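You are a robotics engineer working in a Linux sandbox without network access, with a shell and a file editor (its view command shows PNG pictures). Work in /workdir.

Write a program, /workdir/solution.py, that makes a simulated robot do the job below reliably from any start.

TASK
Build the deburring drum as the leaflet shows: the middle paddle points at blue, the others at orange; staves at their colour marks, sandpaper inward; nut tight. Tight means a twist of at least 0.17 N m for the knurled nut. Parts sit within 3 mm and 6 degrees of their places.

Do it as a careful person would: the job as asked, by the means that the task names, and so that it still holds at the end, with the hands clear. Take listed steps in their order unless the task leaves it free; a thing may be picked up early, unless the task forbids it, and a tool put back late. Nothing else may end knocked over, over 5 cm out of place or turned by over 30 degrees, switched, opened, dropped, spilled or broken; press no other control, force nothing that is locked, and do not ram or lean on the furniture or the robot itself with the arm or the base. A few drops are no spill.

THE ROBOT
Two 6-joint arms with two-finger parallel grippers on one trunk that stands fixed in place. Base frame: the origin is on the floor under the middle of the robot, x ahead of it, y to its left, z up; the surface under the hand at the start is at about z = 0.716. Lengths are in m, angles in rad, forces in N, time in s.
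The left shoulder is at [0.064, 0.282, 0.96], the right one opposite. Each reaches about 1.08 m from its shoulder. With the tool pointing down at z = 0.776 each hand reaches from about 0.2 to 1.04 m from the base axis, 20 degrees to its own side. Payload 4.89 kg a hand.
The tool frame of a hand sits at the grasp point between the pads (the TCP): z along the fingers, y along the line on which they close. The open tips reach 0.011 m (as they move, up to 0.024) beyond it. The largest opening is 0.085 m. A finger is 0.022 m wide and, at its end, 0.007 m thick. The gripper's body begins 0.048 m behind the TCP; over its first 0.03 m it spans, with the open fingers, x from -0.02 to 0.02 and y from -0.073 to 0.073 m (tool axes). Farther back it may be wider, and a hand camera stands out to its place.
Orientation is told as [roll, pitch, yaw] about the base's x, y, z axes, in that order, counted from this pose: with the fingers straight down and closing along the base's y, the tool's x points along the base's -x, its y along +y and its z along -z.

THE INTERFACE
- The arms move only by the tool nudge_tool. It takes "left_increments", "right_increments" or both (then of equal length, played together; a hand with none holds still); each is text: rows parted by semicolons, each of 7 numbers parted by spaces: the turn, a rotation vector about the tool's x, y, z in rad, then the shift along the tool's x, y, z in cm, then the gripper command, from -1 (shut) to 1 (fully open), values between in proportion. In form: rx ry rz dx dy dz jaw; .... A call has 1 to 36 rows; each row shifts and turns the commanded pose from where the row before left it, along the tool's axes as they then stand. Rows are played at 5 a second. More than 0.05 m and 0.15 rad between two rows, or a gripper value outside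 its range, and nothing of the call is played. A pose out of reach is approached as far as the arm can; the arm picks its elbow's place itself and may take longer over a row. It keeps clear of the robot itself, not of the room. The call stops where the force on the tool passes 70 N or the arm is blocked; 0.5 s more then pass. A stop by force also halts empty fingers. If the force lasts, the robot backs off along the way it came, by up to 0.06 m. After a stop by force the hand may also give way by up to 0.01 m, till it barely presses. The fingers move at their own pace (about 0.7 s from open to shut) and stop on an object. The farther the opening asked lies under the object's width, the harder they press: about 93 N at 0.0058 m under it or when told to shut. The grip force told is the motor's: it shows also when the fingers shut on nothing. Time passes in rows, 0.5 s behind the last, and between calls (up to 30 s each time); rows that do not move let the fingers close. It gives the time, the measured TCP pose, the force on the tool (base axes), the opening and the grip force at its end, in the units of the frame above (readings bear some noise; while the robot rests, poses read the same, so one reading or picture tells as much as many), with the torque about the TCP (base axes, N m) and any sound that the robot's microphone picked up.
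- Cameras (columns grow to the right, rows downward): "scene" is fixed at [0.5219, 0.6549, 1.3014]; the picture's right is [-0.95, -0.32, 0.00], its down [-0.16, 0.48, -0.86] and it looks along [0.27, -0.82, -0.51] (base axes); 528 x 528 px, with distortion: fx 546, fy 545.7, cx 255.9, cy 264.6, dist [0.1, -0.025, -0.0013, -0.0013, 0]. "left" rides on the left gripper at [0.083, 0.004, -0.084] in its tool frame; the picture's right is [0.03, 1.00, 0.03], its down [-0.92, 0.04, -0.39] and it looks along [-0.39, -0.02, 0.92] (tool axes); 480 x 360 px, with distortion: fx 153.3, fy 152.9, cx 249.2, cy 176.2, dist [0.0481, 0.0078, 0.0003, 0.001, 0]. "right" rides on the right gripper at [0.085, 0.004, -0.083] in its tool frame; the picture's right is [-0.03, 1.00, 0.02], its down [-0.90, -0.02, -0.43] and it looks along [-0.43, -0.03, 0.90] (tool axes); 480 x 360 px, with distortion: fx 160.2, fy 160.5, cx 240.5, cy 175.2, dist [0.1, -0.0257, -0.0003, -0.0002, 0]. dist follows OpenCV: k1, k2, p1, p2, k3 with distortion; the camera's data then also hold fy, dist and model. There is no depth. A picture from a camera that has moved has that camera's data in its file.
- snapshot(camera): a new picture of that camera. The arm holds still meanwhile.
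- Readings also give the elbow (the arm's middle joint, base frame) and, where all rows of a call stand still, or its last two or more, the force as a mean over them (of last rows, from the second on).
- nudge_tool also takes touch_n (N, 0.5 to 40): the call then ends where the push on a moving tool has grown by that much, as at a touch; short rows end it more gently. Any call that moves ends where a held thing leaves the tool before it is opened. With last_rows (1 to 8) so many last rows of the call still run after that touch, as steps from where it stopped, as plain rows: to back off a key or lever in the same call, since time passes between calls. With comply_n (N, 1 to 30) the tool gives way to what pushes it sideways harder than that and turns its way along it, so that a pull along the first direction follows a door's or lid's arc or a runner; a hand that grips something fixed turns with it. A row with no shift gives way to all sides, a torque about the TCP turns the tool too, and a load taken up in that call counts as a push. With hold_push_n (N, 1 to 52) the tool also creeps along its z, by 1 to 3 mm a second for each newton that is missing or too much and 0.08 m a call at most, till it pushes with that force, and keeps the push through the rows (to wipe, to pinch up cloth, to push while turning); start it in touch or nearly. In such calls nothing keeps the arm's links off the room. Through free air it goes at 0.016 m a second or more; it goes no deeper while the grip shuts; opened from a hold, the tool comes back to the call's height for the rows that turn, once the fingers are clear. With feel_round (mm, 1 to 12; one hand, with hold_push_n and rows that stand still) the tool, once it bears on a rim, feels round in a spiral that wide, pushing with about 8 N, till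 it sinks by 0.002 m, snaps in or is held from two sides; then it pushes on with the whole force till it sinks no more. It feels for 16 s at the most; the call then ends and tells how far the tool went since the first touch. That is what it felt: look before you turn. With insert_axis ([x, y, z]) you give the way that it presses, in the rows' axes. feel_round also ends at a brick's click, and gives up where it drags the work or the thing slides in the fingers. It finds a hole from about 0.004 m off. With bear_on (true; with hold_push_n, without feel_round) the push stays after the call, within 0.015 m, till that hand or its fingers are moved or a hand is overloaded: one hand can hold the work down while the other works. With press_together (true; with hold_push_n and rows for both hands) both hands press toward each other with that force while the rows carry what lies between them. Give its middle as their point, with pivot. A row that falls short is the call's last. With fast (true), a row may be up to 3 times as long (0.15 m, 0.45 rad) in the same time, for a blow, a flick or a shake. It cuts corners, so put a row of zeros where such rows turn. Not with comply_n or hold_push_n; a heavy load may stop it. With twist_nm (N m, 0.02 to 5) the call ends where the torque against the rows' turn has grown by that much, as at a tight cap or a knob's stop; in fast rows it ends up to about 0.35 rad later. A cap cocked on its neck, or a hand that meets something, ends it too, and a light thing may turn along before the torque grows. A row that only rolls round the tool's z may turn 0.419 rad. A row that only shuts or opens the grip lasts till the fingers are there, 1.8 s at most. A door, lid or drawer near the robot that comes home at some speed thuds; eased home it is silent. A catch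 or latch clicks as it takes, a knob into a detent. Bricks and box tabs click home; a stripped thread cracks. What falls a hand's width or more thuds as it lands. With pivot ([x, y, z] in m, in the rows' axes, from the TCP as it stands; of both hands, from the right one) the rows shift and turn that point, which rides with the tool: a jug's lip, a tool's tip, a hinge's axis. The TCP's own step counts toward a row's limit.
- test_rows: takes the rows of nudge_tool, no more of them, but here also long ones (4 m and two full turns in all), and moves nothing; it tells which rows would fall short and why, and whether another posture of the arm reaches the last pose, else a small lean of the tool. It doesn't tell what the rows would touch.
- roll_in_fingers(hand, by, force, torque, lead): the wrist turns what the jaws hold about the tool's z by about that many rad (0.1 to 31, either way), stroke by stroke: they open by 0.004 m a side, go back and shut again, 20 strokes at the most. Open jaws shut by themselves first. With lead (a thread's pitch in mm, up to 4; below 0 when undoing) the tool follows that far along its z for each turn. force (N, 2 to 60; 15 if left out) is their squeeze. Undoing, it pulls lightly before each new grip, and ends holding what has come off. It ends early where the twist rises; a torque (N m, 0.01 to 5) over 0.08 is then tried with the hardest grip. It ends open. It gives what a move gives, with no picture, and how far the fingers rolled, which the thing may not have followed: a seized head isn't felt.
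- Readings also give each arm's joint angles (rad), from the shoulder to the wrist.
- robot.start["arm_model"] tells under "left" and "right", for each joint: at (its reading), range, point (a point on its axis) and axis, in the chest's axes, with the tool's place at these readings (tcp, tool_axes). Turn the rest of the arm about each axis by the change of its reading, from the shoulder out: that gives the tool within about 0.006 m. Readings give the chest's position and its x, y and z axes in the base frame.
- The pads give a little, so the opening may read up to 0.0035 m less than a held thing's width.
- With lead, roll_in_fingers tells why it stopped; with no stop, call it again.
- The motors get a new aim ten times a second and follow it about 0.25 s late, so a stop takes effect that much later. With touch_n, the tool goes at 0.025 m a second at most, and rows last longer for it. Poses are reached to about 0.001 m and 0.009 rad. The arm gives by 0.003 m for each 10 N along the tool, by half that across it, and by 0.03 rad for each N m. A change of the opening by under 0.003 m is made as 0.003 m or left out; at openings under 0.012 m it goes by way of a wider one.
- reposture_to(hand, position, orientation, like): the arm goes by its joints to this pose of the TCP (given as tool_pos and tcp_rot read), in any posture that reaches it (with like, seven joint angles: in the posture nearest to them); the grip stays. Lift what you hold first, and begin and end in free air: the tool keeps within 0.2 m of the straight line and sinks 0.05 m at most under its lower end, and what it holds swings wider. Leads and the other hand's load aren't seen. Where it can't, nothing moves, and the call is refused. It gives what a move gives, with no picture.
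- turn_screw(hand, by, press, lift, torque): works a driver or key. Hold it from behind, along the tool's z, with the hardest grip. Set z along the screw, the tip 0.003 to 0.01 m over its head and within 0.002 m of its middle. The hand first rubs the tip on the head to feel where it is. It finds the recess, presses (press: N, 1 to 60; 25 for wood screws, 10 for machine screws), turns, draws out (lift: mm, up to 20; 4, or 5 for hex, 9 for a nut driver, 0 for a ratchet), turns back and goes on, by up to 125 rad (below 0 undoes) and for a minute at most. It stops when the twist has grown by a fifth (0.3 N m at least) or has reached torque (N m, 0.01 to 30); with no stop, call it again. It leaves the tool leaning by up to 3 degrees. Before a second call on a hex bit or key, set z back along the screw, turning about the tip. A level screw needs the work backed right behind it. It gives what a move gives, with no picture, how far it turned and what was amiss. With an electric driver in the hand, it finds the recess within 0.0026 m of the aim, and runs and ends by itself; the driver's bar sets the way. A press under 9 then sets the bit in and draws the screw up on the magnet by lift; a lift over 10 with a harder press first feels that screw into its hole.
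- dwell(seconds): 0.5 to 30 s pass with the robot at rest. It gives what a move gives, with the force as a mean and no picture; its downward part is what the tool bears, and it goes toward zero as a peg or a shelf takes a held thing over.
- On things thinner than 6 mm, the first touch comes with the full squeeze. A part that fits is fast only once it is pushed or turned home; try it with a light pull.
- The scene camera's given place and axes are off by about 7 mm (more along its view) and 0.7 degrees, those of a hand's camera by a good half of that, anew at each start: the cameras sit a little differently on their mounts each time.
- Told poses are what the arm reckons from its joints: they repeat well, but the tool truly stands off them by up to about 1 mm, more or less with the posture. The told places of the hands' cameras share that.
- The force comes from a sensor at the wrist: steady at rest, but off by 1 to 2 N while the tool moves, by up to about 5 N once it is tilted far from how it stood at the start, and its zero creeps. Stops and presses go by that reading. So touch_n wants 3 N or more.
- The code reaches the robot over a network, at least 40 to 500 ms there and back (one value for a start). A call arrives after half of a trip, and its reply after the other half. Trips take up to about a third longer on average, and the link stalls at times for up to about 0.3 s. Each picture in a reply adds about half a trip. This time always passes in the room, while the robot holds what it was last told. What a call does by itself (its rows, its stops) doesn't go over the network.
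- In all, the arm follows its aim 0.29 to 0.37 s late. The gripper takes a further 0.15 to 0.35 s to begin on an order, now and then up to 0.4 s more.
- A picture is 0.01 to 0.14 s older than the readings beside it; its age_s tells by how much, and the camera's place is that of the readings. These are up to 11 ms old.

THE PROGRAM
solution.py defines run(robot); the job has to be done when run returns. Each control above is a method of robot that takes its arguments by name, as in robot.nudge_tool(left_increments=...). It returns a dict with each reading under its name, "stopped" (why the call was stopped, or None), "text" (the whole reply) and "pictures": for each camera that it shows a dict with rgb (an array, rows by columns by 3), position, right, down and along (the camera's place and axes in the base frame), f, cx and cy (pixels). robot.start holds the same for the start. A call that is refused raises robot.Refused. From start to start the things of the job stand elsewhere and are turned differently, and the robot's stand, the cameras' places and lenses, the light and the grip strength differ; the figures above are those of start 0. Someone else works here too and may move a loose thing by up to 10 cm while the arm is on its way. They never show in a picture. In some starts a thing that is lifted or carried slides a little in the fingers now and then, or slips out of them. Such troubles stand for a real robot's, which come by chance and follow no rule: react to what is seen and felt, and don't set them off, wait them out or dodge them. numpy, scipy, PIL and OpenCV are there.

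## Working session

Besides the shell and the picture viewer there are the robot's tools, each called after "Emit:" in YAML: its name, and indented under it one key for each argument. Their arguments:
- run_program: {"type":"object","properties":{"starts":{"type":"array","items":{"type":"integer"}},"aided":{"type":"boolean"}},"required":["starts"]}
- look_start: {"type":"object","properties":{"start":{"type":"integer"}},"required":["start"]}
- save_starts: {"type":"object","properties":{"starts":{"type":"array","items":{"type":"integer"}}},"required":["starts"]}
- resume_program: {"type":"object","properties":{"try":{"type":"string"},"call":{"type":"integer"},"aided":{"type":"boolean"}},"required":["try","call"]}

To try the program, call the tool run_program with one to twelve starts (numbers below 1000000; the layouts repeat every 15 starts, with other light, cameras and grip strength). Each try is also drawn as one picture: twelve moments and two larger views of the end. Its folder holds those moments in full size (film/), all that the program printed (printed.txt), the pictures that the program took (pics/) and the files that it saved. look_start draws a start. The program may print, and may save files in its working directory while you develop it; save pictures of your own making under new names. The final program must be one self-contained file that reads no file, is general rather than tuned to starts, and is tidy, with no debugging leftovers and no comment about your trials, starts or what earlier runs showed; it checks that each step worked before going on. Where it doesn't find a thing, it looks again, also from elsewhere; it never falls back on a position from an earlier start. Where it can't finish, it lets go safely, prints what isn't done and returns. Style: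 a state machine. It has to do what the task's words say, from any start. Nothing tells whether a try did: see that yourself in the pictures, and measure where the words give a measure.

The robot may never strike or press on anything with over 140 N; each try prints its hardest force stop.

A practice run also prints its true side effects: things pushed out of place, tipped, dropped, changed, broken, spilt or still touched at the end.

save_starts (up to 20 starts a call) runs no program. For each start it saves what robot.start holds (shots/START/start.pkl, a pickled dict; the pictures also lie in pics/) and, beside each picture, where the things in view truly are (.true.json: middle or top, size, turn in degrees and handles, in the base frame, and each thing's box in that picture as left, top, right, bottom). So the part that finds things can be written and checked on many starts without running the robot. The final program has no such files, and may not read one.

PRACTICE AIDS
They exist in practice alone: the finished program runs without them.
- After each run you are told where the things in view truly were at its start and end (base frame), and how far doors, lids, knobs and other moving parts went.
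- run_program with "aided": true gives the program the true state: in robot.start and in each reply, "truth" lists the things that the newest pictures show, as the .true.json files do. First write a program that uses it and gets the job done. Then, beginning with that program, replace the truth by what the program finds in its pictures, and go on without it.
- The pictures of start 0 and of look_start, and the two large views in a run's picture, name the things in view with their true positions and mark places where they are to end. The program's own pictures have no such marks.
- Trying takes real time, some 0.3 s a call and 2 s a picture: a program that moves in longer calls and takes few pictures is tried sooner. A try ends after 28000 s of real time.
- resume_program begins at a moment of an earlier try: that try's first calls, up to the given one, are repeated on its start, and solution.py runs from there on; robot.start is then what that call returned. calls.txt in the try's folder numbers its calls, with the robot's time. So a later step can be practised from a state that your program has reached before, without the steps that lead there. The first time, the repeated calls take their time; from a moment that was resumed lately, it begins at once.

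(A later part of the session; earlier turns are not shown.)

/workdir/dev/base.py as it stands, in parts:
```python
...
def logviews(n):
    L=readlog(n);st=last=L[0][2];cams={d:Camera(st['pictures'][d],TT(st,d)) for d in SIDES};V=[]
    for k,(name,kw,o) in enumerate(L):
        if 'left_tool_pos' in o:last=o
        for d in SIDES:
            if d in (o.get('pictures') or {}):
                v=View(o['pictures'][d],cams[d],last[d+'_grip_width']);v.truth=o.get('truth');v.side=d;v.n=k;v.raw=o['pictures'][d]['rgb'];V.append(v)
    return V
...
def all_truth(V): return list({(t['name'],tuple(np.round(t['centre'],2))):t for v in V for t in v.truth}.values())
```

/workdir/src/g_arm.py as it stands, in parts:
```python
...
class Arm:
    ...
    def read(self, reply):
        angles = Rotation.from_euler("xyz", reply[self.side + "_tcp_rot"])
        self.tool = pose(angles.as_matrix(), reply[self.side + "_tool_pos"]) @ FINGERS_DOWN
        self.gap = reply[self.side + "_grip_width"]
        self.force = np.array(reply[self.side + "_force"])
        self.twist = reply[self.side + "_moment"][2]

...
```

```bash
cd /workdir && cat src/c_view.py src/d_shapes.py
```

```text
# ---------------------------------------------------------------- pictures

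class Camera:
    """What is known of one hand camera: its place on the hand and the error in that place."""

    def __init__(self, picture, tool):
        self.mount = inverse(tool) @ self.told_pose(picture)
        self.error = np.eye(4)

    @staticmethod
    def told_pose(picture):
        axes = np.transpose([picture["right"], picture["down"], picture["along"]])
        return pose(Rotation.from_matrix(axes).as_matrix(), picture["position"])


class View:
    """One picture of a hand camera."""

    def __init__(self, picture, camera, gap):
        self.camera, self.told = camera, camera.told_pose(picture)
        self.tool = self.told @ inverse(camera.mount)
        self.focal = np.array([picture["f"], picture.get("fy", picture["f"])])
        self.middle = np.array([picture["cx"], picture["cy"]])
        self.distortion = np.array(picture.get("dist", np.zeros(5)), float)
        self.rgb = cv2.GaussianBlur(np.asarray(picture["rgb"], np.float32), (0, 0), 0.5)
        self.free = self._beside_fingers(gap)

    @property
    def pose(self):
        return self.told @ self.camera.error

    @property
    def eye(self):
        return self.pose[:3, 3]

    def project(self, points):
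        """Pixels of points; those far out of view land far outside the picture."""
        where = self.pose
        local = (points - where[:3, 3]) @ where[:3, :3]
        x, y = np.moveaxis(local[..., :2] / np.maximum(local[..., 2:], MM), -1, 0)
        k1, k2, p1, p2, k3 = self.distortion
        r2 = np.minimum(x * x + y * y, 3.2)
        radial = 1 + r2 * (k1 + r2 * (k2 + r2 * k3)) + 2 * np.clip(p1 * y + p2 * x, -0.1, 0.1)
        return np.stack([x * radial + p2 * r2, y * radial + p1 * r2], -1) * self.focal + self.middle

    def paint(self, canvas, points, value):
        """Fills the outline of a convex body into a picture-sized canvas."""
        pixels = np.clip(self.project(points.reshape(-1, 3)), -3000, 3000)
        cv2.fillConvexPoly(canvas, cv2.convexHull(np.round(pixels).astype(np.int32)), value)

    def _beside_fingers(self, gap):
        free = np.ones(self.rgb.shape[:2], np.float32)
        for block in finger_blocks(gap):
            self.paint(free, carry(self.tool, block), 0)
        return cv2.erode(free, np.ones((5, 5)), borderValue=0)

    def slopes(self):
        return [cv2.Scharr(self.rgb, -1, dx, 1 - dx, scale=1 / 32) for dx in (1, 0)]

    def colours(self):
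        """For each colour name, how much each pixel has it, judged against the green bench top."""
        red, green, blue = cv2.split(np.log(cv2.GaussianBlur(self.rgb, (0, 0), 0.6) + 8))
        measures = np.dstack([red - green, blue - green, green])
        greenish = (green - red > 0.05) & (2 * green - red - blue > 0.09) & (green > 4)
        usable = greenish & (self.free > 0)
        typical = np.median(measures[usable], 0) if usable.sum() > 500 else (-0.2, -0.05, 4.9)
        warm, cool, shade = cv2.split((measures - typical).astype(np.float32))
        around = np.log(cv2.medianBlur(self.rgb[..., 1].astype(np.uint8), 13) + np.float32(8))
        bench = (ramp(np.hypot(warm, cool), 0.13, 0.09) * ramp(warm + cool, 0.13, 0.07)
                 * ramp(shade, -0.9, -0.6) * ramp(abs(green - around), 0.2, 0.1))
        dull = ramp(np.hypot(warm - 0.14, cool - 0.05), 0.3, 0.22) * (1 - bench)
        orange = ramp(warm, 0.25, 0.35) * ramp(cool + 0.1 * warm, 0.1, 0.0)
        blue = ramp(cool - warm, 0.17, 0.3) * ramp(cool, 0.1, 0.2)
        return {"bench": bench, "other": 1 - bench, "grey": dull,
                "cream": dull * ramp(shade, 0.05, 0.2), "dark": dull * ramp(shade, 0.35, 0.15),
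                "red": ramp(warm, 0.3, 0.42) * ramp(cool + 0.3 * warm, 0.0, 0.1),
                "orange": orange, "blue": blue, "stave": np.maximum(orange, blue)}


def ramp(value, zero, one):
    return np.clip((value - zero) / (one - zero), 0, 1)


def sample(image, pixels, how=cv2.INTER_LINEAR):
    """Values of an image at pixels in an array of any shape; 0 outside the image."""
    flat = pixels.reshape(-1, 2).astype(np.float32)
    rows = np.resize(flat, (len(flat) // 256 + 1, 256, 2))
    values = cv2.remap(image, rows, None, how).reshape((-1,) + image.shape[2:])
    return values[:len(flat)].reshape(pixels.shape[:-1] + image.shape[2:])


# --------------------------------------- the parts, in mm at their middle size

def regular(radius, corners=28):
    """A regular outline with a flat toward +x at this distance from the middle."""
    angle = (np.arange(corners) + 0.5) * 2 * np.pi / corners
    return radius / np.cos(np.pi / corners) * vector(np.cos(angle), np.sin(angle))


def oblong(x0, x1, y0, y1):
    return vector([x0, x1, x1, x0], [y0, y0, y1, y1])


def around(outline, times):
    return list(carry(turn(z=np.arange(times) * 2 * np.pi / times), outline))


def ring_area(inner, outer, z):
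    points = oblong_area(-outer, outer, -outer, outer, z)
    return points[(length(points[:, :2]) >= inner) & (length(points[:, :2]) <= outer)]


def oblong_area(x0, x1, y0, y1, z):
    return vector(*grid(np.linspace(x0, x1, int(x1 - x0) // 2 + 1), np.linspace(y0, y1, int(y1 - y0) // 2 + 1)), z)


def frame_area(half_x, half_y, width):
    points = oblong_area(-half_x - width, half_x + width, -half_y - width, half_y + width, 0)
    return points[(abs(points[:, 0]) > half_x) | (abs(points[:, 1]) > half_y)]


def edge_samples(start, end, faces, spans, sign):
    """Samples along an edge: point, direction, both faces' normals and spans, and contrast."""
    count = max(1, round(length(end - start) / (5 if length(end - start) > 25 else 3.5)))
    return [[MM * (start + (k + 0.5) / count * (end - start)), unit(end - start), *faces,
             *(MM * np.array(spans)), (sign, 0, 0)] for k in range(count)]


def line_drawing(outline, sign):
    """The edges of a flat mark or a hole; sign is 1 where the inside is brighter, -1 where darker."""
    normal = unit(np.cross(outline[1] - outline[0], outline[2] - outline[1]))
    return [row for a, b in zip(outline, np.roll(outline, -1, 0))
            for row in edge_samples(a, b, (normal, normal), (unit(np.cross(normal, b - a)),) * 2, sign)]


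class Prism:
    """An upright convex prism; `bright` says that its top is brighter than what lies around it."""

    def __init__(self, outline, foot, top, bright=False):
        self.corners = MM * np.vstack([outline + foot * UP, outline + top * UP])
        sides = np.roll(outline, -1, 0) - outline
        normals = unit(np.cross(sides, UP))
        self.normals = np.vstack([normals, UP, -UP])
        self.limits = MM * np.r_[dot(normals, outline), top, -foot]
        rise, self.edges = (top - foot) * UP, []
        for k, (corner, side, normal) in enumerate(zip(outline + foot * UP, sides, normals)):
            across = -np.ptp(outline @ normal) * normal
            self.edges += edge_samples(corner + rise, corner + rise + side, (UP, normal), (across, -rise), bright)
            if not bright:
                self.edges += edge_samples(corner, corner + side, (-UP, normal), (across, rise), 0)
            if len(outline) == 4:
                self.edges += edge_samples(corner, corner + rise, (normal, normals[k - 1]), (side, -sides[k - 1]), 0)


class Kind:
    """The shape and the looks of a kind of part.

    `zones` are areas with the colour that they show when the part rests on the bench;
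    `folds` is how many turns about its z leave it the same.
    """

    def __init__(self, name, prisms, marks, zones, folds):
        self.name, self.prisms, self.folds = name, prisms, folds
        self.zones = [(colour, MM * points) for colour, points in zones]
        drawn = [row for outline, sign in marks for row in line_drawing(outline, sign)]
        self.edges = np.array([row for prism in prisms for row in prism.edges] + drawn, float)
        self.corners = np.vstack([prism.corners for prism in prisms])
        self.radius = length(self.corners[:, :2]).max()


ROUND = 24
SLOT_RADIUS, SLOT_FLOOR, PLATE_TOP, HEX_TOP, SPINDLE_TOP = 45.75, 5, 20, 134, 154.3
RACK_SLOTS = shift(*grid([-38.1 * MM, 38.1 * MM], [-52.2 * MM, 0, 52.2 * MM]), SLOT_FLOOR * MM)

BASE = Kind(
    "base", [Prism(regular(61, 36), 0, PLATE_TOP, True), Prism(regular(6, 6), PLATE_TOP, HEX_TOP + 1),
             Prism(regular(4, 8), HEX_TOP, SPINDLE_TOP)],
    [(outline + PLATE_TOP * UP, -1)
     for outline in around(oblong(41.7, 49.8, -22.5, 22.5), 6) + around(oblong(52.65, 58.1, -9.25, 9.25), 6)],
    [("cream", ring_area(12, 38, 20)), ("other", ring_area(40, 57, 20)), ("bench", ring_area(68, 80, 5))], 6)
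PADDLE = Kind(
    "paddle", [Prism(regular(12.4, 18), 0, 21)] + [Prism(o, 0, 10.3) for o in around(oblong(11, 35, -1.5, 1.5), 3)],
    [(regular(7.5, 6) + 21 * UP, -1)],
    [("dark", ring_area(5, 11, 17)), ("other", np.vstack(around(oblong_area(18, 33, 0, 0, 6), 3))),
     ("bench", ring_area(20, 44, 3))], 3)
DISC = Kind(
    "end disc", [Prism(regular(61, 36), 0, 13, True), Prism(regular(14.4, 6), 13, 27.4)],
    [(regular(6.65, 6) + 27.4 * UP, -1)],
    [("cream", ring_area(20, 38, 13)), ("cream", ring_area(42, 52, 13)), ("bench", ring_area(68, 80, 3))], 6)
BEARING = Kind(
    "bearing", [Prism(regular(16), 0, 9)],
    [(regular(13.3) + 9 * UP, -1), (regular(10.25, 20) + 9 * UP, 1), (regular(7.9, 16) + 9 * UP, -1)],
    [("grey", ring_area(8, 14, 8)), ("bench", ring_area(19, 28, 3))], ROUND)
PULLEY = Kind(
    "pulley", [Prism(regular(25.5), 0, 16)], [(regular(7.45, 6) + 16 * UP, -1)],
    [("red", ring_area(10, 17, 15)), ("red", ring_area(18, 23, 15)), ("bench", ring_area(30, 38, 5))], 6)
NUT = Kind(
    "nut", [Prism(regular(14.8), 0, 14.8)], [(regular(4.7, 12) + 14.8 * UP, -1)],
    [("dark", ring_area(6, 13, 13)), ("bench", ring_area(19, 30, 5))], ROUND)
STAVE = Kind(
    "stave", [Prism(oblong(-21.5, 21.5, -3, 3), 0, 88)], [], [], 1)
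RACK = Kind(
    "rack", [Prism(oblong(-70.5, 70.5, -70.5, 70.5), 0, 20)], [],
    [("stave", np.vstack(carry(RACK_SLOTS, MM * oblong_area(-18, 18, 0, 0, 80))) / MM),
     ("other", oblong_area(-66, 66, -66, 66, 20)), ("bench", frame_area(78, 78, 12))], 2)


class Thing:
    """A part where it is believed to be: by itself, or seated in the rack or on the base."""

    def __init__(self, kind, where, size, colour=None):
        self.kind, self.size, self.colour = kind, size, colour
        self.holder, self.local = None, where

    def __str__(self):
        return f"{self.colour} {self.kind.name}" if self.colour else self.kind.name

    @property
    def pose(self):
        return self.local if self.holder is None else self.holder.seat(self.local)

    @property
    def position(self):
        return self.pose[:3, 3]

    def seat(self, local):
        """A pose given on this thing at its middle size, in the base frame."""
        return self.pose @ pose(local[..., :3, :3], self.size * local[..., :3, 3])

    def put(self, where, holder=None):
        self.local, self.holder = where, holder

    def points(self, local):
        return carry(self.pose, self.size * local)

    def bodies(self):
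        return [self.points(prism.corners) for prism in self.kind.prisms]

    def hides(self, points, eye):
        """Which of the points this thing hides from the eye."""
        local = carry(inverse(self.pose), np.vstack([points, eye])) / self.size
        points, way = local[:-1], local[-1] - local[:-1]
        hidden = np.zeros(len(points), bool)
        for prism in self.kind.prisms:
            rate = way @ prism.normals.T
            reach = (prism.limits - 0.3 * MM - points @ prism.normals.T) / np.where(rate == 0, 1e-12, rate)
            enters, leaves = np.where(rate < 0, reach, 0).max(1), np.where(rate >= 0, reach, 1).min(1)
            hidden |= enters < leaves
        return hidden
```

```bash
cd /workdir && cat src/e_vision.py src/f_terrain.py
```

```text
# ------------------------------------------------- fitting parts to pictures

def in_sight(view, points, things):
    seen = sample(view.free, view.project(points)) > 0.9
    for thing in things:
        if seen.any():
            seen[seen] = ~thing.hides(points[seen], view.eye)
    return seen


class Outline:
    """Those edges of some things that a view should show, past all things in `scene`."""

    def __init__(self, view, things, scene):
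        edges = np.vstack([thing.size * thing.kind.edges[:, :6] @ thing.pose[:3, :3].T for thing in things])
        points = np.vstack([thing.points(thing.kind.edges[:, 0]) for thing in things])
        sign = np.concatenate([thing.kind.edges[:, 6, 0] for thing in things])
        pixels = view.project(points)
        normal = unit(view.project(points + 1e-4 * edges[:, 1]) - pixels) @ [[0, 1], [-1, 0]]
        widths = dot(view.project(points[:, None] + edges[:, 4:6]) - pixels[:, None], normal[:, None])
        facing = dot(edges[:, 2:4], unit(view.eye - points)[:, None])
        drawn = dot(edges[:, 2], edges[:, 3]) > 0.5
        crease = (facing > 0).all(1) & ~drawn & (sign == 0)
        keep = np.where(drawn | (sign != 0), facing[:, 0] > 0.2, (facing > 0).any(1))
        keep &= ~crease | (abs(widths).min(1) > 3)
        keep[keep] = in_sight(view, points[keep], things + [other for other in scene if other not in things])
        self.view, self.points, self.pixels, self.normal = view, points[keep], pixels[keep], normal[keep]
        self.sign, self.crease = (sign * np.sign(widths[:, 0]))[keep], crease[keep]

    def contrast(self, pixels, how=cv2.INTER_LINEAR):
        """How strongly the picture steps across each edge at these pixels, and which way."""
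        slopes = [sample(image, pixels, how) for image in self.view.slopes]
        x, y = self.normal.T[..., None]
        across, along = slopes[0] * x + slopes[1] * y, slopes[0] * y - slopes[1] * x
        rising = np.sign(across.sum(-1))
        return np.maximum(length(across) - 0.5 * length(along), 0) * (rising * self.sign >= 0), rising

    def scores(self, offsets):
        """How well the outline fits when the things are shifted by each of the offsets."""
        strength, _ = self.contrast(self.view.project(self.points + offsets[:, None]))
        return (np.sqrt(np.minimum(strength / 60, 1)) - 0.3) @ np.where(self.crease, 0.3, 1)

    def match(self, reach):
        """Finds each edge in the picture within `reach` pixels of where it is expected."""
        steps = np.linspace(-reach - 0.5, reach + 0.5, int(8 * reach) + 5)
        strength, rising = self.contrast(self.pixels + steps[:, None, None] * self.normal, cv2.INTER_CUBIC)
        before, here, after = strength[:-2], strength[1:-1], strength[2:]
        peaks = here * ((here >= before) & (here > after))
        best = (peaks / (1 + (steps[1:-1, None] / reach) ** 2)).argmax(0), np.arange(len(self.points))
        between = (after - before)[best] / np.maximum((4 * here - 2 * after - 2 * before)[best], 1e-6)
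        self.miss = steps[1:-1][best[0]] + np.clip(between, -0.5, 0.5) * (steps[1] - steps[0])
        self.found = self.pixels + self.miss[:, None] * self.normal
        self.clarity, self.rising = ramp(peaks[best], 3, 16), rising[1:-1][best]
        return self

    def equations(self, spread):
        """Misses in pixels, their weights, and how a shift of each point would change them."""
        pixels = self.view.project(self.points)
        miss = dot(self.found - pixels, self.normal)
        slope = dot(self.view.project(self.points[:, None] + 1e-5 * np.eye(3)) - pixels[:, None],
                    self.normal[:, None]) / 1e-5
        return miss, 4 * self.clarity * np.where(self.crease, 0.5, 1) / (1 + (miss / spread) ** 2), slope

    def leverage(self, slope, frame):
        """How the misses change with shifts along and turns about the axes of a frame."""
        return np.c_[slope @ frame[:3, :3], np.cross(self.points - frame[:3, 3], slope) @ frame[:3, :3]]


def support(outlines):
    """The share of the expected edges that the pictures show, and how many were expected."""
    there = np.concatenate([((o.clarity > 0.25) & (abs(o.miss) < 1.0))[~o.crease] for o in outlines])
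    return there.sum() / (len(there) + 2), len(there)


class Estimate:
    """Least squares over named groups of unknowns, each with a spread that it is expected within."""

    def __init__(self, spreads):
        ends = np.cumsum([len(spread) for spread in spreads.values()])
        self.columns = {name: np.arange(end - len(spreads[name]), end) for name, end in zip(spreads, ends)}
        self.prior = 1 / np.maximum(np.concatenate(list(spreads.values())), 1e-6) ** 2
        self.values = np.zeros(len(self.prior))

    def __getitem__(self, name):
        return self.values[self.columns[name]]

    def motion(self, name):
        return shift(*self[name][:3]) @ turn(*self[name][3:6])

    def improve(self, equations):
        matrix, pull = np.diag(self.prior), -self.prior * self.values
        for miss, weight, terms in equations:
            columns = np.concatenate([self.columns[name] for name in terms])
            slopes = np.column_stack(list(terms.values()))
            matrix[np.ix_(columns, columns)] += slopes.T * weight @ slopes
            pull[columns] += slopes.T @ (weight * miss)
        self.values += np.linalg.solve(matrix, pull)


def sweep(views, group, scene, radius, yaws=(0.0,)):
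    """Slides and turns a thing, with what it holds, over the bench to where its edges fit best."""
    thing, start, best = group[0], group[0].local, -np.inf
    steps = np.linspace(-radius, radius, 2 * int(radius / (1.2 * MM)) + 1)
    offsets = vector(*grid(steps, steps))
    for yaw in yaws:
        thing.local = shift(*start[:3, 3]) @ turn(z=yaw) @ pose(start[:3, :3])
        scores = sum(Outline(view, group, scene).scores(offsets) for view in views)
        if scores.max() > best:
            best, where = scores.max(), shift(*offsets[scores.argmax()]) @ thing.local
    thing.local = where


ON_THE_BENCH = (5 * MM, 5 * MM, 0.3 * MM, 0, 0, 10 * DEG)


def refine(views, group, scene, spread=ON_THE_BENCH, frame=None, reaches=(2, 1.5, 1, 1)):
    """Fits a thing, with what it holds, to the edges in the views and returns their support.

    `spread` says how far it may be off along and about the axes of `frame`.
    """
    thing, start = group[0], group[0].local
    frame = shift(*thing.position) if frame is None else frame
    estimate = Estimate({"move": spread, "bloom": [0.3]})
    for reach in reaches:
        outlines, equations = [Outline(view, group, scene).match(reach) for view in views], []
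        for outline in outlines:
            miss, weight, slope = outline.equations(0.7 * reach)
            equations.append((miss - estimate["bloom"] * outline.rising, weight,
                              {"move": outline.leverage(slope, frame), "bloom": outline.rising}))
        estimate.improve(equations)
        thing.local = frame @ estimate.motion("move") @ inverse(frame) @ start
    return support(outlines)


class TopView:
    """The colours of several views, laid over each other as seen from above."""

    CELL = 0.003

    def __init__(self, views, bench_height):
        self.views, self.ground = views, map_points(self.CELL) + bench_height * UP
        self.layer = functools.cache(self._layer)

    def _layer(self, colour, height):
        points, total, weights = self.ground[::4, ::4] + height * UP + (1.5 * self.CELL, 1.5 * self.CELL, 0), 0, 1e-3
        size = self.ground.shape[1::-1]
        for view in self.views:
            way = view.eye - points
            pixels = cv2.resize(view.project(points).astype(np.float32), size)
            weight = cv2.resize((way[..., 2] ** 2 / length(way) ** 5).astype(np.float32), size)
            weight *= cv2.remap(view.free, pixels, None, cv2.INTER_LINEAR)
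            total = total + weight * cv2.remap(view.colours[colour], pixels, None, cv2.INTER_LINEAR)
            weights = weights + weight
        return total / weights

    def sightings(self, zones, size, yaws, most):
        """The likeliest poses for a thing with these zones, each with a score up to 1."""
        best, best_yaw = np.zeros((2,) + self.ground.shape[:2])
        for yaw in yaws:
            score = 1
            for colour, points in zones:
                cells = np.round(carry(turn(z=yaw), size * points)[:, :2] / self.CELL).astype(int)
                reach = abs(cells).max()
                kernel = np.zeros((2 * reach + 1,) * 2, np.float32)
                np.add.at(kernel, tuple((cells + reach).T), 1 / len(cells))
                score = score * cv2.filter2D(self.layer(colour, round(size * points[0, 2], 3)), -1, kernel)
            best_yaw[score > best], best = yaw, np.maximum(score, best)
        found = []
        while len(found) < most and best.max() > 0.05:
            cell = np.unravel_index(best.argmax(), best.shape)
            found.append((best[cell], shift(*self.ground[cell]) @ turn(z=best_yaw[cell])))
            best[length(self.ground - self.ground[cell]) < length(zones[0][1][:, :2]).max() + 0.012] = 0
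        return found


# ----------------------------------------------------- what is in the way

MAP_CORNER = np.array([0.15, -0.96])
MAP_SIZE = np.array([1.2, 1.92])
CELL = 0.002


def map_points(cell):
    """The middles of the cells of a map of the work area, at height 0."""
    x, y = (MAP_CORNER[k] + (np.arange(round(MAP_SIZE[k] / cell)) + 0.5) * cell for k in (0, 1))
    return vector(x[:, None], y)


def map_value(image, points):
    cells = ((points[..., :2] - MAP_CORNER) / MAP_SIZE * image.shape).astype(int)
    cells = np.clip(cells, 0, np.array(image.shape) - 1)
    return image[cells[..., 0], cells[..., 1]]


def disk(cells):
    return cv2.getStructuringElement(cv2.MORPH_ELLIPSE, (2 * cells + 1,) * 2)


class Clutter:
    """An upper bound on the height of everything that is not a part of the drum.

    Space is free where some picture shows the bench top, or a known part, behind it.
    """

    CELL = 0.006
    LEVELS = np.array([250, 220, 190, 160, 135, 110, 90, 70, 55, 40, 30, 20, 10, 0]) * MM

    def __init__(self, bench_height):
        self.ground = map_points(self.CELL) + bench_height * UP
        self.heights = np.full(self.ground.shape[:2], self.LEVELS[0], np.float32)
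        self.bench = np.zeros(self.heights.shape, np.uint8)

    def carve(self, view, bodies):
        depth = 9 * np.float32(view.colours["bench"] > 0.5)
        depth = cv2.erode(depth, disk(1))
        known = np.zeros_like(depth)
        for corners in bodies:
            view.paint(known, corners, length(corners - view.eye).max() + 0.015)
        depth = np.maximum(depth, cv2.dilate(known, disk(5))) * view.free
        for level in self.LEVELS[::-1]:
            doubtful = self.heights > level + MM
            points = self.ground[doubtful] + level * UP
            clear = length(points - view.eye) < sample(depth, view.project(points), cv2.INTER_NEAREST)
            self.heights[doubtful] = np.where(clear, level, self.heights[doubtful])
        self.bench = cv2.morphologyEx(np.uint8(self.heights == 0), cv2.MORPH_OPEN, disk(2))

    def relief(self):
        """Heights above the bench top; there is nothing between the robot and the bench."""
        passed = np.maximum.accumulate(self.bench, 0)
        return np.where((passed == 0) & (passed[-1] > 0), np.float32(0), self.heights)


class Terrain:
    """Height maps of the bench with all that stands on it, with three widths of safety margin."""

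    def __init__(self, bench_height, clutter, bodies):
        size = tuple(np.round(MAP_SIZE / CELL).astype(int)[::-1])
        relief = cv2.resize(clutter.relief(), size, interpolation=cv2.INTER_NEAREST)
        for corners in sorted(bodies, key=lambda corners: corners[:, 2].max()):
            cells = ((corners[:, :2] - MAP_CORNER) / CELL - 0.5)[:, ::-1]
            outline = cv2.convexHull(np.round(16 * cells).astype(np.int32))
            cv2.fillConvexPoly(relief, outline, float(corners[:, 2].max() - bench_height), shift=4)
        self.relief = relief
        self.tight = bench_height + relief + 0.0005
        self.easy = bench_height + cv2.dilate(relief + 0.003 * (relief > 0), disk(3))
        self.roomy = bench_height + cv2.dilate(relief, disk(8)) + 0.016


def lift_needed(heights, points):
    """How far each set of points has to rise to be above a height map."""
    return (map_value(heights, points) - points[..., 2]).max(-1)
```

```bash
cd /workdir && cat src/g_arm.py dev/base.py dev/rec.py dev/e5.py dev/t_det.py
```

```text
# ---------------------------------------------------------------- the arms

ROWS_A_CALL = 36


def resample(path, shares):
    """Poses at fractional indices of a path."""
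    index = np.arange(len(path))
    turns = Slerp(index, Rotation.from_matrix(path[:, :3, :3]))(shares)
    return pose(turns.as_matrix(), np.transpose([np.interp(shares, index, path[:, k, 3]) for k in range(3)]))


def paced(path, step):
    """A path cut into legs of rows; each leg starts and ends gently and fits into one call."""
    path = np.asarray(path)
    moves = inverse(path[:-1]) @ path[1:]
    cost = np.maximum(length(moves[:, :3, 3]) / step, length(rotvec(moves)) / 0.14) + 1e-9
    clock = np.r_[0, np.cumsum(cost)]
    marks = np.linspace(0, clock[-1], int(clock[-1] / (ROWS_A_CALL - 4)) + 2)
    legs = []
    for begin, end in zip(marks, marks[1:]):
        pace = np.r_[0.3, np.ones(int(end - begin) + 1), 0.3] if end - begin > 0.3 else np.ones(1)
        times = begin + (end - begin) * np.cumsum(pace) / pace.sum()
        legs.append(resample(path, np.interp(times, clock, np.arange(len(path)))))
    return legs


class Arm:
    """One arm: its readings, its commanded pose and the ways in which it moves."""

    def __init__(self, robot, side):
        self.robot, self.side = robot, side
        self.linkage = Linkage(robot.start, side)
        self.read(robot.start)
        self.aim, self.jaws = self.tool, WIDEST
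        self.camera = Camera(robot.start["pictures"][side], self.tool)
        self.load = np.zeros((0, 3))
        self.skins = {}
        heading = 0.7 if side == "left" else -0.7
        self.rest = self.linkage.tool(np.array([heading, 0.33, 0.33, 0, 0, 0]))

    # Readings and calls

    def read(self, reply):
        angles = Rotation.from_euler("xyz", reply[self.side + "_tcp_rot"])
        self.tool = pose(angles.as_matrix(), reply[self.side + "_tool_pos"]) @ FINGERS_DOWN
        self.gap = reply[self.side + "_grip_width"]
        self.force = np.array(reply[self.side + "_force"])
        self.twist = reply[self.side + "_moment"][2]

    def look(self):
        return View(self.robot.snapshot(camera=self.side)["pictures"][self.side], self.camera, self.gap)

    def play(self, poses, **options):
        """Moves through the poses in one call. Tells whether a touch or a twist ended it."""
        poses = np.asarray(poses)
        steps = inverse(np.concatenate([self.aim[None], poses[:-1]])) @ poses
        rows = np.c_[rotvec(steps), 100 * steps[:, :3, 3], np.full(len(steps), 2 * self.jaws / WIDEST - 1)]
        options[self.side + "_increments"] = "; ".join(" ".join(f"{v:.6f}" for v in row) for row in rows)
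        reply = self.robot.nudge_tool(**options)
        self.read(reply)
        miss = inverse(poses[-1]) @ self.tool
        arrived = length(miss[:3, 3]) < 0.005 and length(rotvec(miss)) < 0.04
        pushed = "hold_push_n" in options
        if reply["stopped"] or pushed or not arrived:
            self.aim = self.tool
        else:
            self.aim = resample(np.stack([poses[-1], self.tool]), [0.25 if len(poses) > 3 else 0])[0]
        touched = "as was asked" in (reply["stopped"] or "")
        if not touched and (reply["stopped"] or not (arrived or pushed)):
            raise Trouble(f"the {self.side} arm did not get there: {reply['stopped'] or 'it fell short'}")
        return touched

    def follow(self, legs, **options):
        """Plays legs of rows, as many in a call as fit."""
        while legs:
            count = np.searchsorted(np.cumsum([len(leg) for leg in legs]), ROWS_A_CALL, "right")
            if self.play(np.concatenate(legs[:count]), **options):
                return True
            legs = legs[count:]
        return False

    def slide(self, goal, step=0.02, **options):
        """Moves along a straight line."""
        return self.follow(paced([self.aim, goal], step), **options)

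    def grip(self, gap):
        gap = min(gap, WIDEST)
        if gap != self.jaws:
            self.jaws = gap
            self.play([self.aim])

    # Keeping clear of things

    def skin(self, gap):
        key = round(gap / 0.002)
        if key not in self.skins:
            self.skins[key] = hand_skin(min(key * 0.002, WIDEST), self.camera.mount[:3, 3])
        return self.skins[key]

    def lift_needed(self, heights, tools, skin):
        """How far each tool pose has to rise for the hand and the wrist to be above a height map."""
        angle = np.arange(8) * np.pi / 4
        underside = np.vstack([vector(0.05 * np.cos(angle), 0.05 * np.sin(angle), -0.065), -0.075 * UP])
        wrist = self.linkage.knuckles(self.linkage.posture(tools))[..., None, :] + underside
        return np.maximum(lift_needed(heights, carry(tools, skin)), lift_needed(heights, wrist).max(-1))

    def raised(self, terrain, tools, skin):
        """The tool poses, each lifted to where it is well clear of everything."""
        return shift(z=np.maximum(self.lift_needed(terrain.roomy, tools, skin), 0)) @ tools

    def slack(self, tools):
        return self.linkage.slack(self.linkage.posture(tools))

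    def within_reach(self, tools):
        """The tool poses, drawn in toward the shoulder where they are too far out."""
        posture = self.linkage.posture(tools)
        farthest = np.sqrt((self.linkage.span - 0.006) ** 2 - posture[:, 2] ** 2)
        most_roll = self.linkage.most_roll - 0.04
        posture[:, 1] = np.minimum(posture[:, 1], farthest)
        posture[:, 5] = np.clip(posture[:, 5], -most_roll, most_roll)
        return self.linkage.tool(posture)

    def direct_way(self, start, goal):
        """Poses from start to goal; a load goes straight and stays as level as the ends allow."""
        ends = self.linkage.posture(np.stack([start, goal]))
        share = np.linspace(0, 1, 70)
        if not len(self.load):
            return self.linkage.tool(np.linspace(*ends, len(share)))
        rough = (ends[1] - ends[0])[[0, 5]].sum()
        sideways = turn(z=np.pi / 2)
        spin = rough + wrap(yaw_of(goal @ sideways) - yaw_of(start @ sideways) - rough)
        path = turn(z=spin * share) @ resample(np.stack([start, turn(z=-spin) @ goal]), share)
        path[:, :3, 3] = np.linspace(start[:3, 3], goal[:3, 3], len(share))
        return path

    def travel(self, goal, terrain):
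        """Goes straight up till the hand is clear, across over everything, and straight down."""
        skin = np.vstack([self.skin(self.gap), self.load])
        up, down = self.raised(terrain, np.stack([self.aim, goal]), skin)
        path = self.within_reach(self.direct_way(up, down))
        index = np.arange(len(path))
        for _ in range(8):
            lift = self.lift_needed(terrain.roomy, path, skin)
            if lift.max() < MM:
                break
            hump = (lift - 0.005 * abs(index[:, None] - index)).max(1)
            path = self.within_reach(shift(z=np.maximum(hump, 0)) @ path)
        rise = self.within_reach(resample(np.stack([self.aim, up]), np.linspace(0, 1, 8)))
        stages = [([self.aim, *rise, path[0]], 0.025), (path, 0.04), ([path[-1], down, goal], 0.025)]
        self.follow([leg for poses, step in stages for leg in paced(poses, step)])

    def viewpoint(self, terrain, target, distance, slant=(0, 0), roll=None):
        """A free pose whose camera sees the target, and how far it is from the view asked for.

        `slant` is the level part of the direction from the target to the camera.
        """
        bearing, zenith, spin, away = grid(np.arange(12) * 30 * DEG, np.array([3, 17, 31, 45]) * DEG,
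                                           np.arange(12) * 30 * DEG, distance * np.array([1, 1.2, 1.5, 1.9]))
        gaze = shift(*target) @ turn(z=bearing) @ turn(y=zenith) @ turn(z=spin) @ shift(z=away)
        tools = gaze @ FINGERS_DOWN @ turn(y=10 * DEG) @ shift(*-self.camera.mount[:3, 3])
        posture = self.linkage.posture(tools)
        roll, weight = (self.linkage.posture(self.aim)[5], 0.05) if roll is None else (roll, 0.4)
        cost = length(gaze[:, :2, 2] - slant) + 0.8 * np.log(away / distance) + weight * abs(posture[:, 5] - roll)
        order = [k for k in np.argsort(cost)]
        order = np.array(order)[self.linkage.slack(posture[order]) > 0.005]
        for batch in np.array_split(order, len(order) // 40 + 1):
            clear = batch[self.lift_needed(terrain.roomy, tools[batch], self.skin(self.gap)) < -0.01]
            if len(clear):
                return tools[clear[0]], cost[clear[0]]
        return None, np.inf
import glob,pickle,json,sys,time,os
for f in sorted(glob.glob('/workdir/src/*.py')): exec(compile(open(f).read(),f,'exec'))
np.set_printoptions(precision=3,suppress=True,linewidth=170)
def TT(r,side): return pose(Rotation.from_euler('xyz',r[side+'_tcp_rot']).as_matrix(),r[side+'_tool_pos'])@FINGERS_DOWN
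def start_truth(s):
    T={}
    for f in glob.glob(f'/workdir/shots/{s}/pics/*.true.json'):
        for x in json.load(open(f))['things']: T[(x['name'],tuple(x['centre']))]=x
    return list(T.values())
def start_views(s):
    st=pickle.load(open(f'/workdir/shots/{s}/start.pkl','rb'))
    return [View(st['pictures'][d],Camera(st['pictures'][d],TT(st,d)),.085) for d in SIDES]
def montage(ims,cols,f='/workdir/v/a.png',sc=1):
    ims=[np.clip(i if i.ndim==3 else np.dstack([i]*3),0,255).astype(np.uint8) for i in ims]
    h=max(i.shape[0] for i in ims);w=max(i.shape[1] for i in ims);W=np.zeros((h*((len(ims)+cols-1)//cols),w*cols,3),np.uint8)
    for k,i in enumerate(ims): W[k//cols*h:k//cols*h+i.shape[0],k%cols*w:k%cols*w+i.shape[1]]=i
    cv2.imwrite(f,cv2.resize(W,None,fx=sc,fy=sc,interpolation=cv2.INTER_AREA)[...,::-1])
def classpic(v):
    C={'bench':(0,110,0),'cream':(255,255,200),'dark':(90,90,90),'red':(255,0,0),'orange':(255,150,0),'blue':(0,0,255)}
    return sum(v.colours[k][...,None]*np.array(c) for k,c in C.items())*v.free[...,None]
def rundir(n): return sorted(glob.glob('/workdir/runs/%03d_*'%n))[0] if isinstance(n,int) else n
def readlog(n):
    f=open(rundir(n)+'/log.pkl','rb');L=[]
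    while True:
        try:L.append(pickle.load(f))
        except Exception:return L
def logviews(n):
    L=readlog(n);st=last=L[0][2];cams={d:Camera(st['pictures'][d],TT(st,d)) for d in SIDES};V=[]
    for k,(name,kw,o) in enumerate(L):
        if 'left_tool_pos' in o:last=o
        for d in SIDES:
            if d in (o.get('pictures') or {}):
                v=View(o['pictures'][d],cams[d],last[d+'_grip_width']);v.truth=o.get('truth');v.side=d;v.n=k;v.raw=o['pictures'][d]['rgb'];V.append(v)
    return V
def label(im,t):
    im=np.ascontiguousarray(np.clip(im,0,255).astype(np.uint8));cv2.putText(im,str(t),(3,14),0,.5,(255,0,255),1,cv2.LINE_AA);return im
SURVEYS=sorted(glob.glob('/workdir/runs/01[56]_*'))
NAMES={'drum base':BASE,'drum paddle':PADDLE,'drum end disc':DISC,'ball bearing':BEARING,'drive pulley':PULLEY,'knurled nut':NUT,'sanding stave':STAVE,'stave rack':RACK}
def true_things(T,s=None):
    out=[]
    if s is None:
        b=[t for t in T if t['name']=='drum base'][0];s=(b['size'][0]/.122+b['size'][2]/.1543)/2
    for t in T:
        k=NAMES.get(t['name'])
        if k:
            yaw=(t['yaw']+(180 if k in(STAVE,RACK) else 90))*DEG
            p=shift(*t['centre'][:2],t['foot_top_z'][0])@turn(z=yaw)@shift(x=-.008*s*(k is PADDLE))
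            out.append(Thing(k,p,s));out[-1].tilt=t['tilt']
    return out
def all_truth(V): return list({(t['name'],tuple(np.round(t['centre'],2))):t for v in V for t in v.truth}.values())


# ---- development wrapper
import pickle as _pickle, time as _time, zlib as _zlib
np.set_printoptions(precision=3, suppress=True, linewidth=200)
class Recorder:
    def __init__(self, robot):
        self._r = robot; self.start = robot.start; self.Refused = robot.Refused; self.n = 0; self.last = robot.start; self.truth = robot.start.get('truth')
        self._f = open('log.pkl', 'wb'); self._dump('start', {}, robot.start)
    def _dump(self, name, kw, o):
        o = {k: v for k, v in o.items() if k != 'text' and (k != 'truth' or name in ('start', 'snapshot'))}
        _pickle.dump((name, kw, o), self._f); self._f.flush()
    def __getattr__(self, name):
        def call(**kw):
            o = getattr(self._r, name)(**kw); self.n += 1; self._dump(name, kw, o)
            if name == 'snapshot': self.truth = o.get('truth')
            else: self.last = o
            odd = {k: v for k, v in o.items() if k == 'heard' or 'out of reach' in k or (k == 'stopped' and v and 'as was asked' not in v)}
            if odd: dbg('ODD', odd)
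            return o
        return call
REC = None
def dbg(*a):
    with open('dbg.txt', 'a') as f: print('[%d %.0f]' % (REC.n, REC.last.get('time', 0)), *a, file=f)
def run(robot):
    global REC
    robot=REC=Recorder(robot)
    b=[t for t in robot.truth if t['name']=='drum base'][0];z0=0.72
    B=np.r_[b['centre'][:2],z0+.02]
    arms=[Arm(robot,s) for s in SIDES];cl=Clutter(z0)
    bodies=[B+loft((0,-10,10,-10,10),(150,-10,10,-10,10)).reshape(-1,3)]
    for a in arms: cl.carve(View(robot.start['pictures'][a.side],a.camera,a.gap),[])
    T=lambda:Terrain(z0,cl,bodies)
    arms[1].travel(arms[1].rest,T())
    for a in arms:
        sg=1 if a.side=='left' else -1
        u=unit((B-a.linkage.root)[:2]);n=np.array([-u[1],u[0]])*sg
        for tgt,d,sl,roll in [(B+[0,.18*sg,0],.36,0*u,2.6*sg),(B,.27,.55*n,1.3*sg),(B,.25,-.65*u,0),(B,.27,-.5*n-.1*u,-1.3*sg),(B,.26,.1*u,-2.6*sg),(B+[-.1,.2*sg,0],.27,-.3*u,-1.5*sg)]:
            t0=_time.time();p,c=a.viewpoint(T(),tgt,d,sl,roll);t1=_time.time()
            a.travel(p,T());v=a.look();t2=_time.time();cl.carve(v,[]);dbg(a.side,c,v.eye-tgt,a.linkage.posture(p),(a.tool-p)[:3,3]*1e3,t1-t0,t2-t1,_time.time()-t2)
        a.travel(a.rest,T())
exec(open('/workdir/dev/base.py').read())
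for d in SURVEYS:
    V=logviews(d);TR=true_things(all_truth(V));b=[t for t in TR if t.kind is BASE][0];t0=time.time()
    line=d[-2:]
    for VV,z0,s,kinds in (([V[0],V[1],V[2]],.72,1,[BASE]),(V,b.position[2],b.size,[RACK,DISC,PULLEY,PADDLE,BEARING,NUT])):
      top=TopView(VV,z0)
      for k in kinds:
        yaws=np.arange(0,360/k.folds,8)*DEG if k in(PADDLE,RACK) else [0]
        line+=' | '+k.name[-4:]+':'
        for sc,p in top.sightings(k.zones,s,yaws,{PADDLE:4,NUT:3,BEARING:3}.get(k,2)):
            t=min([t for t in TR if t.kind is not STAVE],key=lambda t:length((t.position-p[:3,3])[:2]));e=length((t.position-p[:3,3])[:2])
            line+=' %.2f%s'%(sc,('(%.0f)'%(e*1e3) if t.kind is k else t.kind.name[:2]) if e<.02 else 'X')
    print(line,'%.1fs'%(time.time()-t0))
```

```bash
cd /workdir && export OMP_NUM_THREADS=1 OPENBLAS_NUM_THREADS=1 && cat dev/pics.py && python dev/pics.py 15 0 12 && ls runs/015_start20 runs/015_start20/pics | head -50 && python -c "
exec(open('/workdir/dev/base.py').read())
V=logviews(15)
for t in all_truth(V): print(t)
"
```

```text
exec(open('/workdir/dev/base.py').read())
V=logviews(int(sys.argv[1]));a,b=(map(int,sys.argv[2:4]) if len(sys.argv)>2 else (0,9999))
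montage([label(v.raw,v.n) for v in V if a<=v.n<=b][:20],4)
runs/015_start20:
calls.txt
dbg.txt
film
film.png
log.pkl
pics
printed.txt
solution.py

runs/015_start20/pics:
000_left.json
000_left.png
000_right.json
000_right.png
000_scene.json
000_scene.png
004_left.json
004_left.png
006_left.json
006_left.png
009_left.json
009_left.png
011_left.json
011_left.png
014_left.json
014_left.png
016_left.json
016_left.png
021_right.json
021_right.png
023_right.json
023_right.png
026_right.json
026_right.png
028_right.json
028_right.png
031_right.json
031_right.png
034_right.json
034_right.png
{'name': 'drum base', 'centre': [0.932, 0.105, 0.788], 'size': [0.121, 0.121, 0.153], 'yaw': 81.0, 'tilt': 0, 'foot_top_z': [0.711, 0.864]}
{'name': 'sanding stave', 'centre': [0.914, 0.273, 0.76], 'size': [0.043, 0.006, 0.087], 'yaw': 113.0, 'tilt': 0, 'foot_top_z': [0.716, 0.804]}
{'name': 'sanding stave', 'centre': [0.867, 0.253, 0.76], 'size': [0.043, 0.006, 0.087], 'yaw': 113.0, 'tilt': 0, 'foot_top_z': [0.716, 0.804]}
{'name': 'sanding stave', 'centre': [0.933, 0.363, 0.76], 'size': [0.043, 0.006, 0.087], 'yaw': -67.0, 'tilt': 0, 'foot_top_z': [0.716, 0.804]}
{'name': 'sanding stave', 'centre': [0.885, 0.342, 0.76], 'size': [0.043, 0.006, 0.087], 'yaw': -67.0, 'tilt': 0, 'foot_top_z': [0.716, 0.804]}
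{'name': 'sanding stave', 'centre': [0.962, 0.293, 0.76], 'size': [0.043, 0.006, 0.087], 'yaw': -67.0, 'tilt': 0, 'foot_top_z': [0.716, 0.804]}
{'name': 'sanding stave', 'centre': [0.837, 0.322, 0.76], 'size': [0.043, 0.006, 0.087], 'yaw': -67.0, 'tilt': 0, 'foot_top_z': [0.716, 0.804]}
{'name': 'drum paddle', 'centre': [0.785, 0.149, 0.722], 'size': [0.062, 0.054, 0.021], 'yaw': 41.0, 'tilt': 0, 'foot_top_z': [0.711, 0.732]}
{'name': 'drum paddle', 'centre': [0.735, 0.068, 0.722], 'size': [0.062, 0.054, 0.021], 'yaw': -123.0, 'tilt': 0, 'foot_top_z': [0.711, 0.732]}
{'name': 'drum paddle', 'centre': [0.745, -0.024, 0.722], 'size': [0.062, 0.054, 0.021], 'yaw': -167.0, 'tilt': 0, 'foot_top_z': [0.711, 0.732]}
{'name': 'drum end disc', 'centre': [0.951, -0.089, 0.725], 'size': [0.121, 0.121, 0.028], 'yaw': -170.0, 'tilt': 0, 'foot_top_z': [0.711, 0.739]}
{'name': 'ball bearing', 'centre': [0.808, -0.169, 0.716], 'size': [0.032, 0.032, 0.009], 'yaw': 161.0, 'tilt': 0, 'foot_top_z': [0.711, 0.72]}
{'name': 'drive pulley', 'centre': [0.76, -0.209, 0.719], 'size': [0.051, 0.051, 0.016], 'yaw': -168.0, 'tilt': 0, 'foot_top_z': [0.711, 0.727]}
{'name': 'knurled nut', 'centre': [0.917, -0.261, 0.719], 'size': [0.03, 0.03, 0.015], 'yaw': -179.0, 'tilt': 0, 'foot_top_z': [0.711, 0.726]}
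{'name': 'thumb nut', 'centre': [0.721, 0.375, 0.719], 'size': [0.03, 0.03, 0.015], 'yaw': -125.0, 'tilt': 0, 'foot_top_z': [0.711, 0.726]}
{'name': 'press punch', 'centre': [0.722, 0.543, 0.738], 'size': [0.019, 0.019, 0.041], 'yaw': -112.0, 'tilt': 0, 'foot_top_z': [0.717, 0.759]}
{'name': 'stave rack', 'centre': [0.9, 0.308, 0.721], 'size': [0.139, 0.139, 0.02], 'yaw': -67.0, 'tilt': 0, 'foot_top_z': [0.711, 0.731]}
{'name': 'thumb nut', 'centre': [0.849, 0.426, 0.719], 'size': [0.03, 0.03, 0.015], 'yaw': -57.0, 'tilt': 0, 'foot_top_z': [0.711, 0.726]}
{'name': 'leaflet', 'centre': [1.16, 0.087, 0.825], 'size': [0.407, 0.17, 0.228], 'yaw': -85.0, 'tilt': 0, 'foot_top_z': [0.711, 0.939]}
{'name': 'yellow plug', 'centre': [0.878, -0.327, 0.716], 'size': [0.013, 0.009, 0.044], 'yaw': 9.0, 'tilt': 90, 'foot_top_z': [0.711, 0.72]}
{'name': 'black plug', 'centre': [0.841, -0.336, 0.717], 'size': [0.011, 0.011, 0.048], 'yaw': 5.0, 'tilt': 90, 'foot_top_z': [0.711, 0.722]}
{'name': 'red plug', 'centre': [0.777, -0.333, 0.716], 'size': [0.013, 0.009, 0.044], 'yaw': -22.0, 'tilt': 90, 'foot_top_z': [0.711, 0.72]}
```

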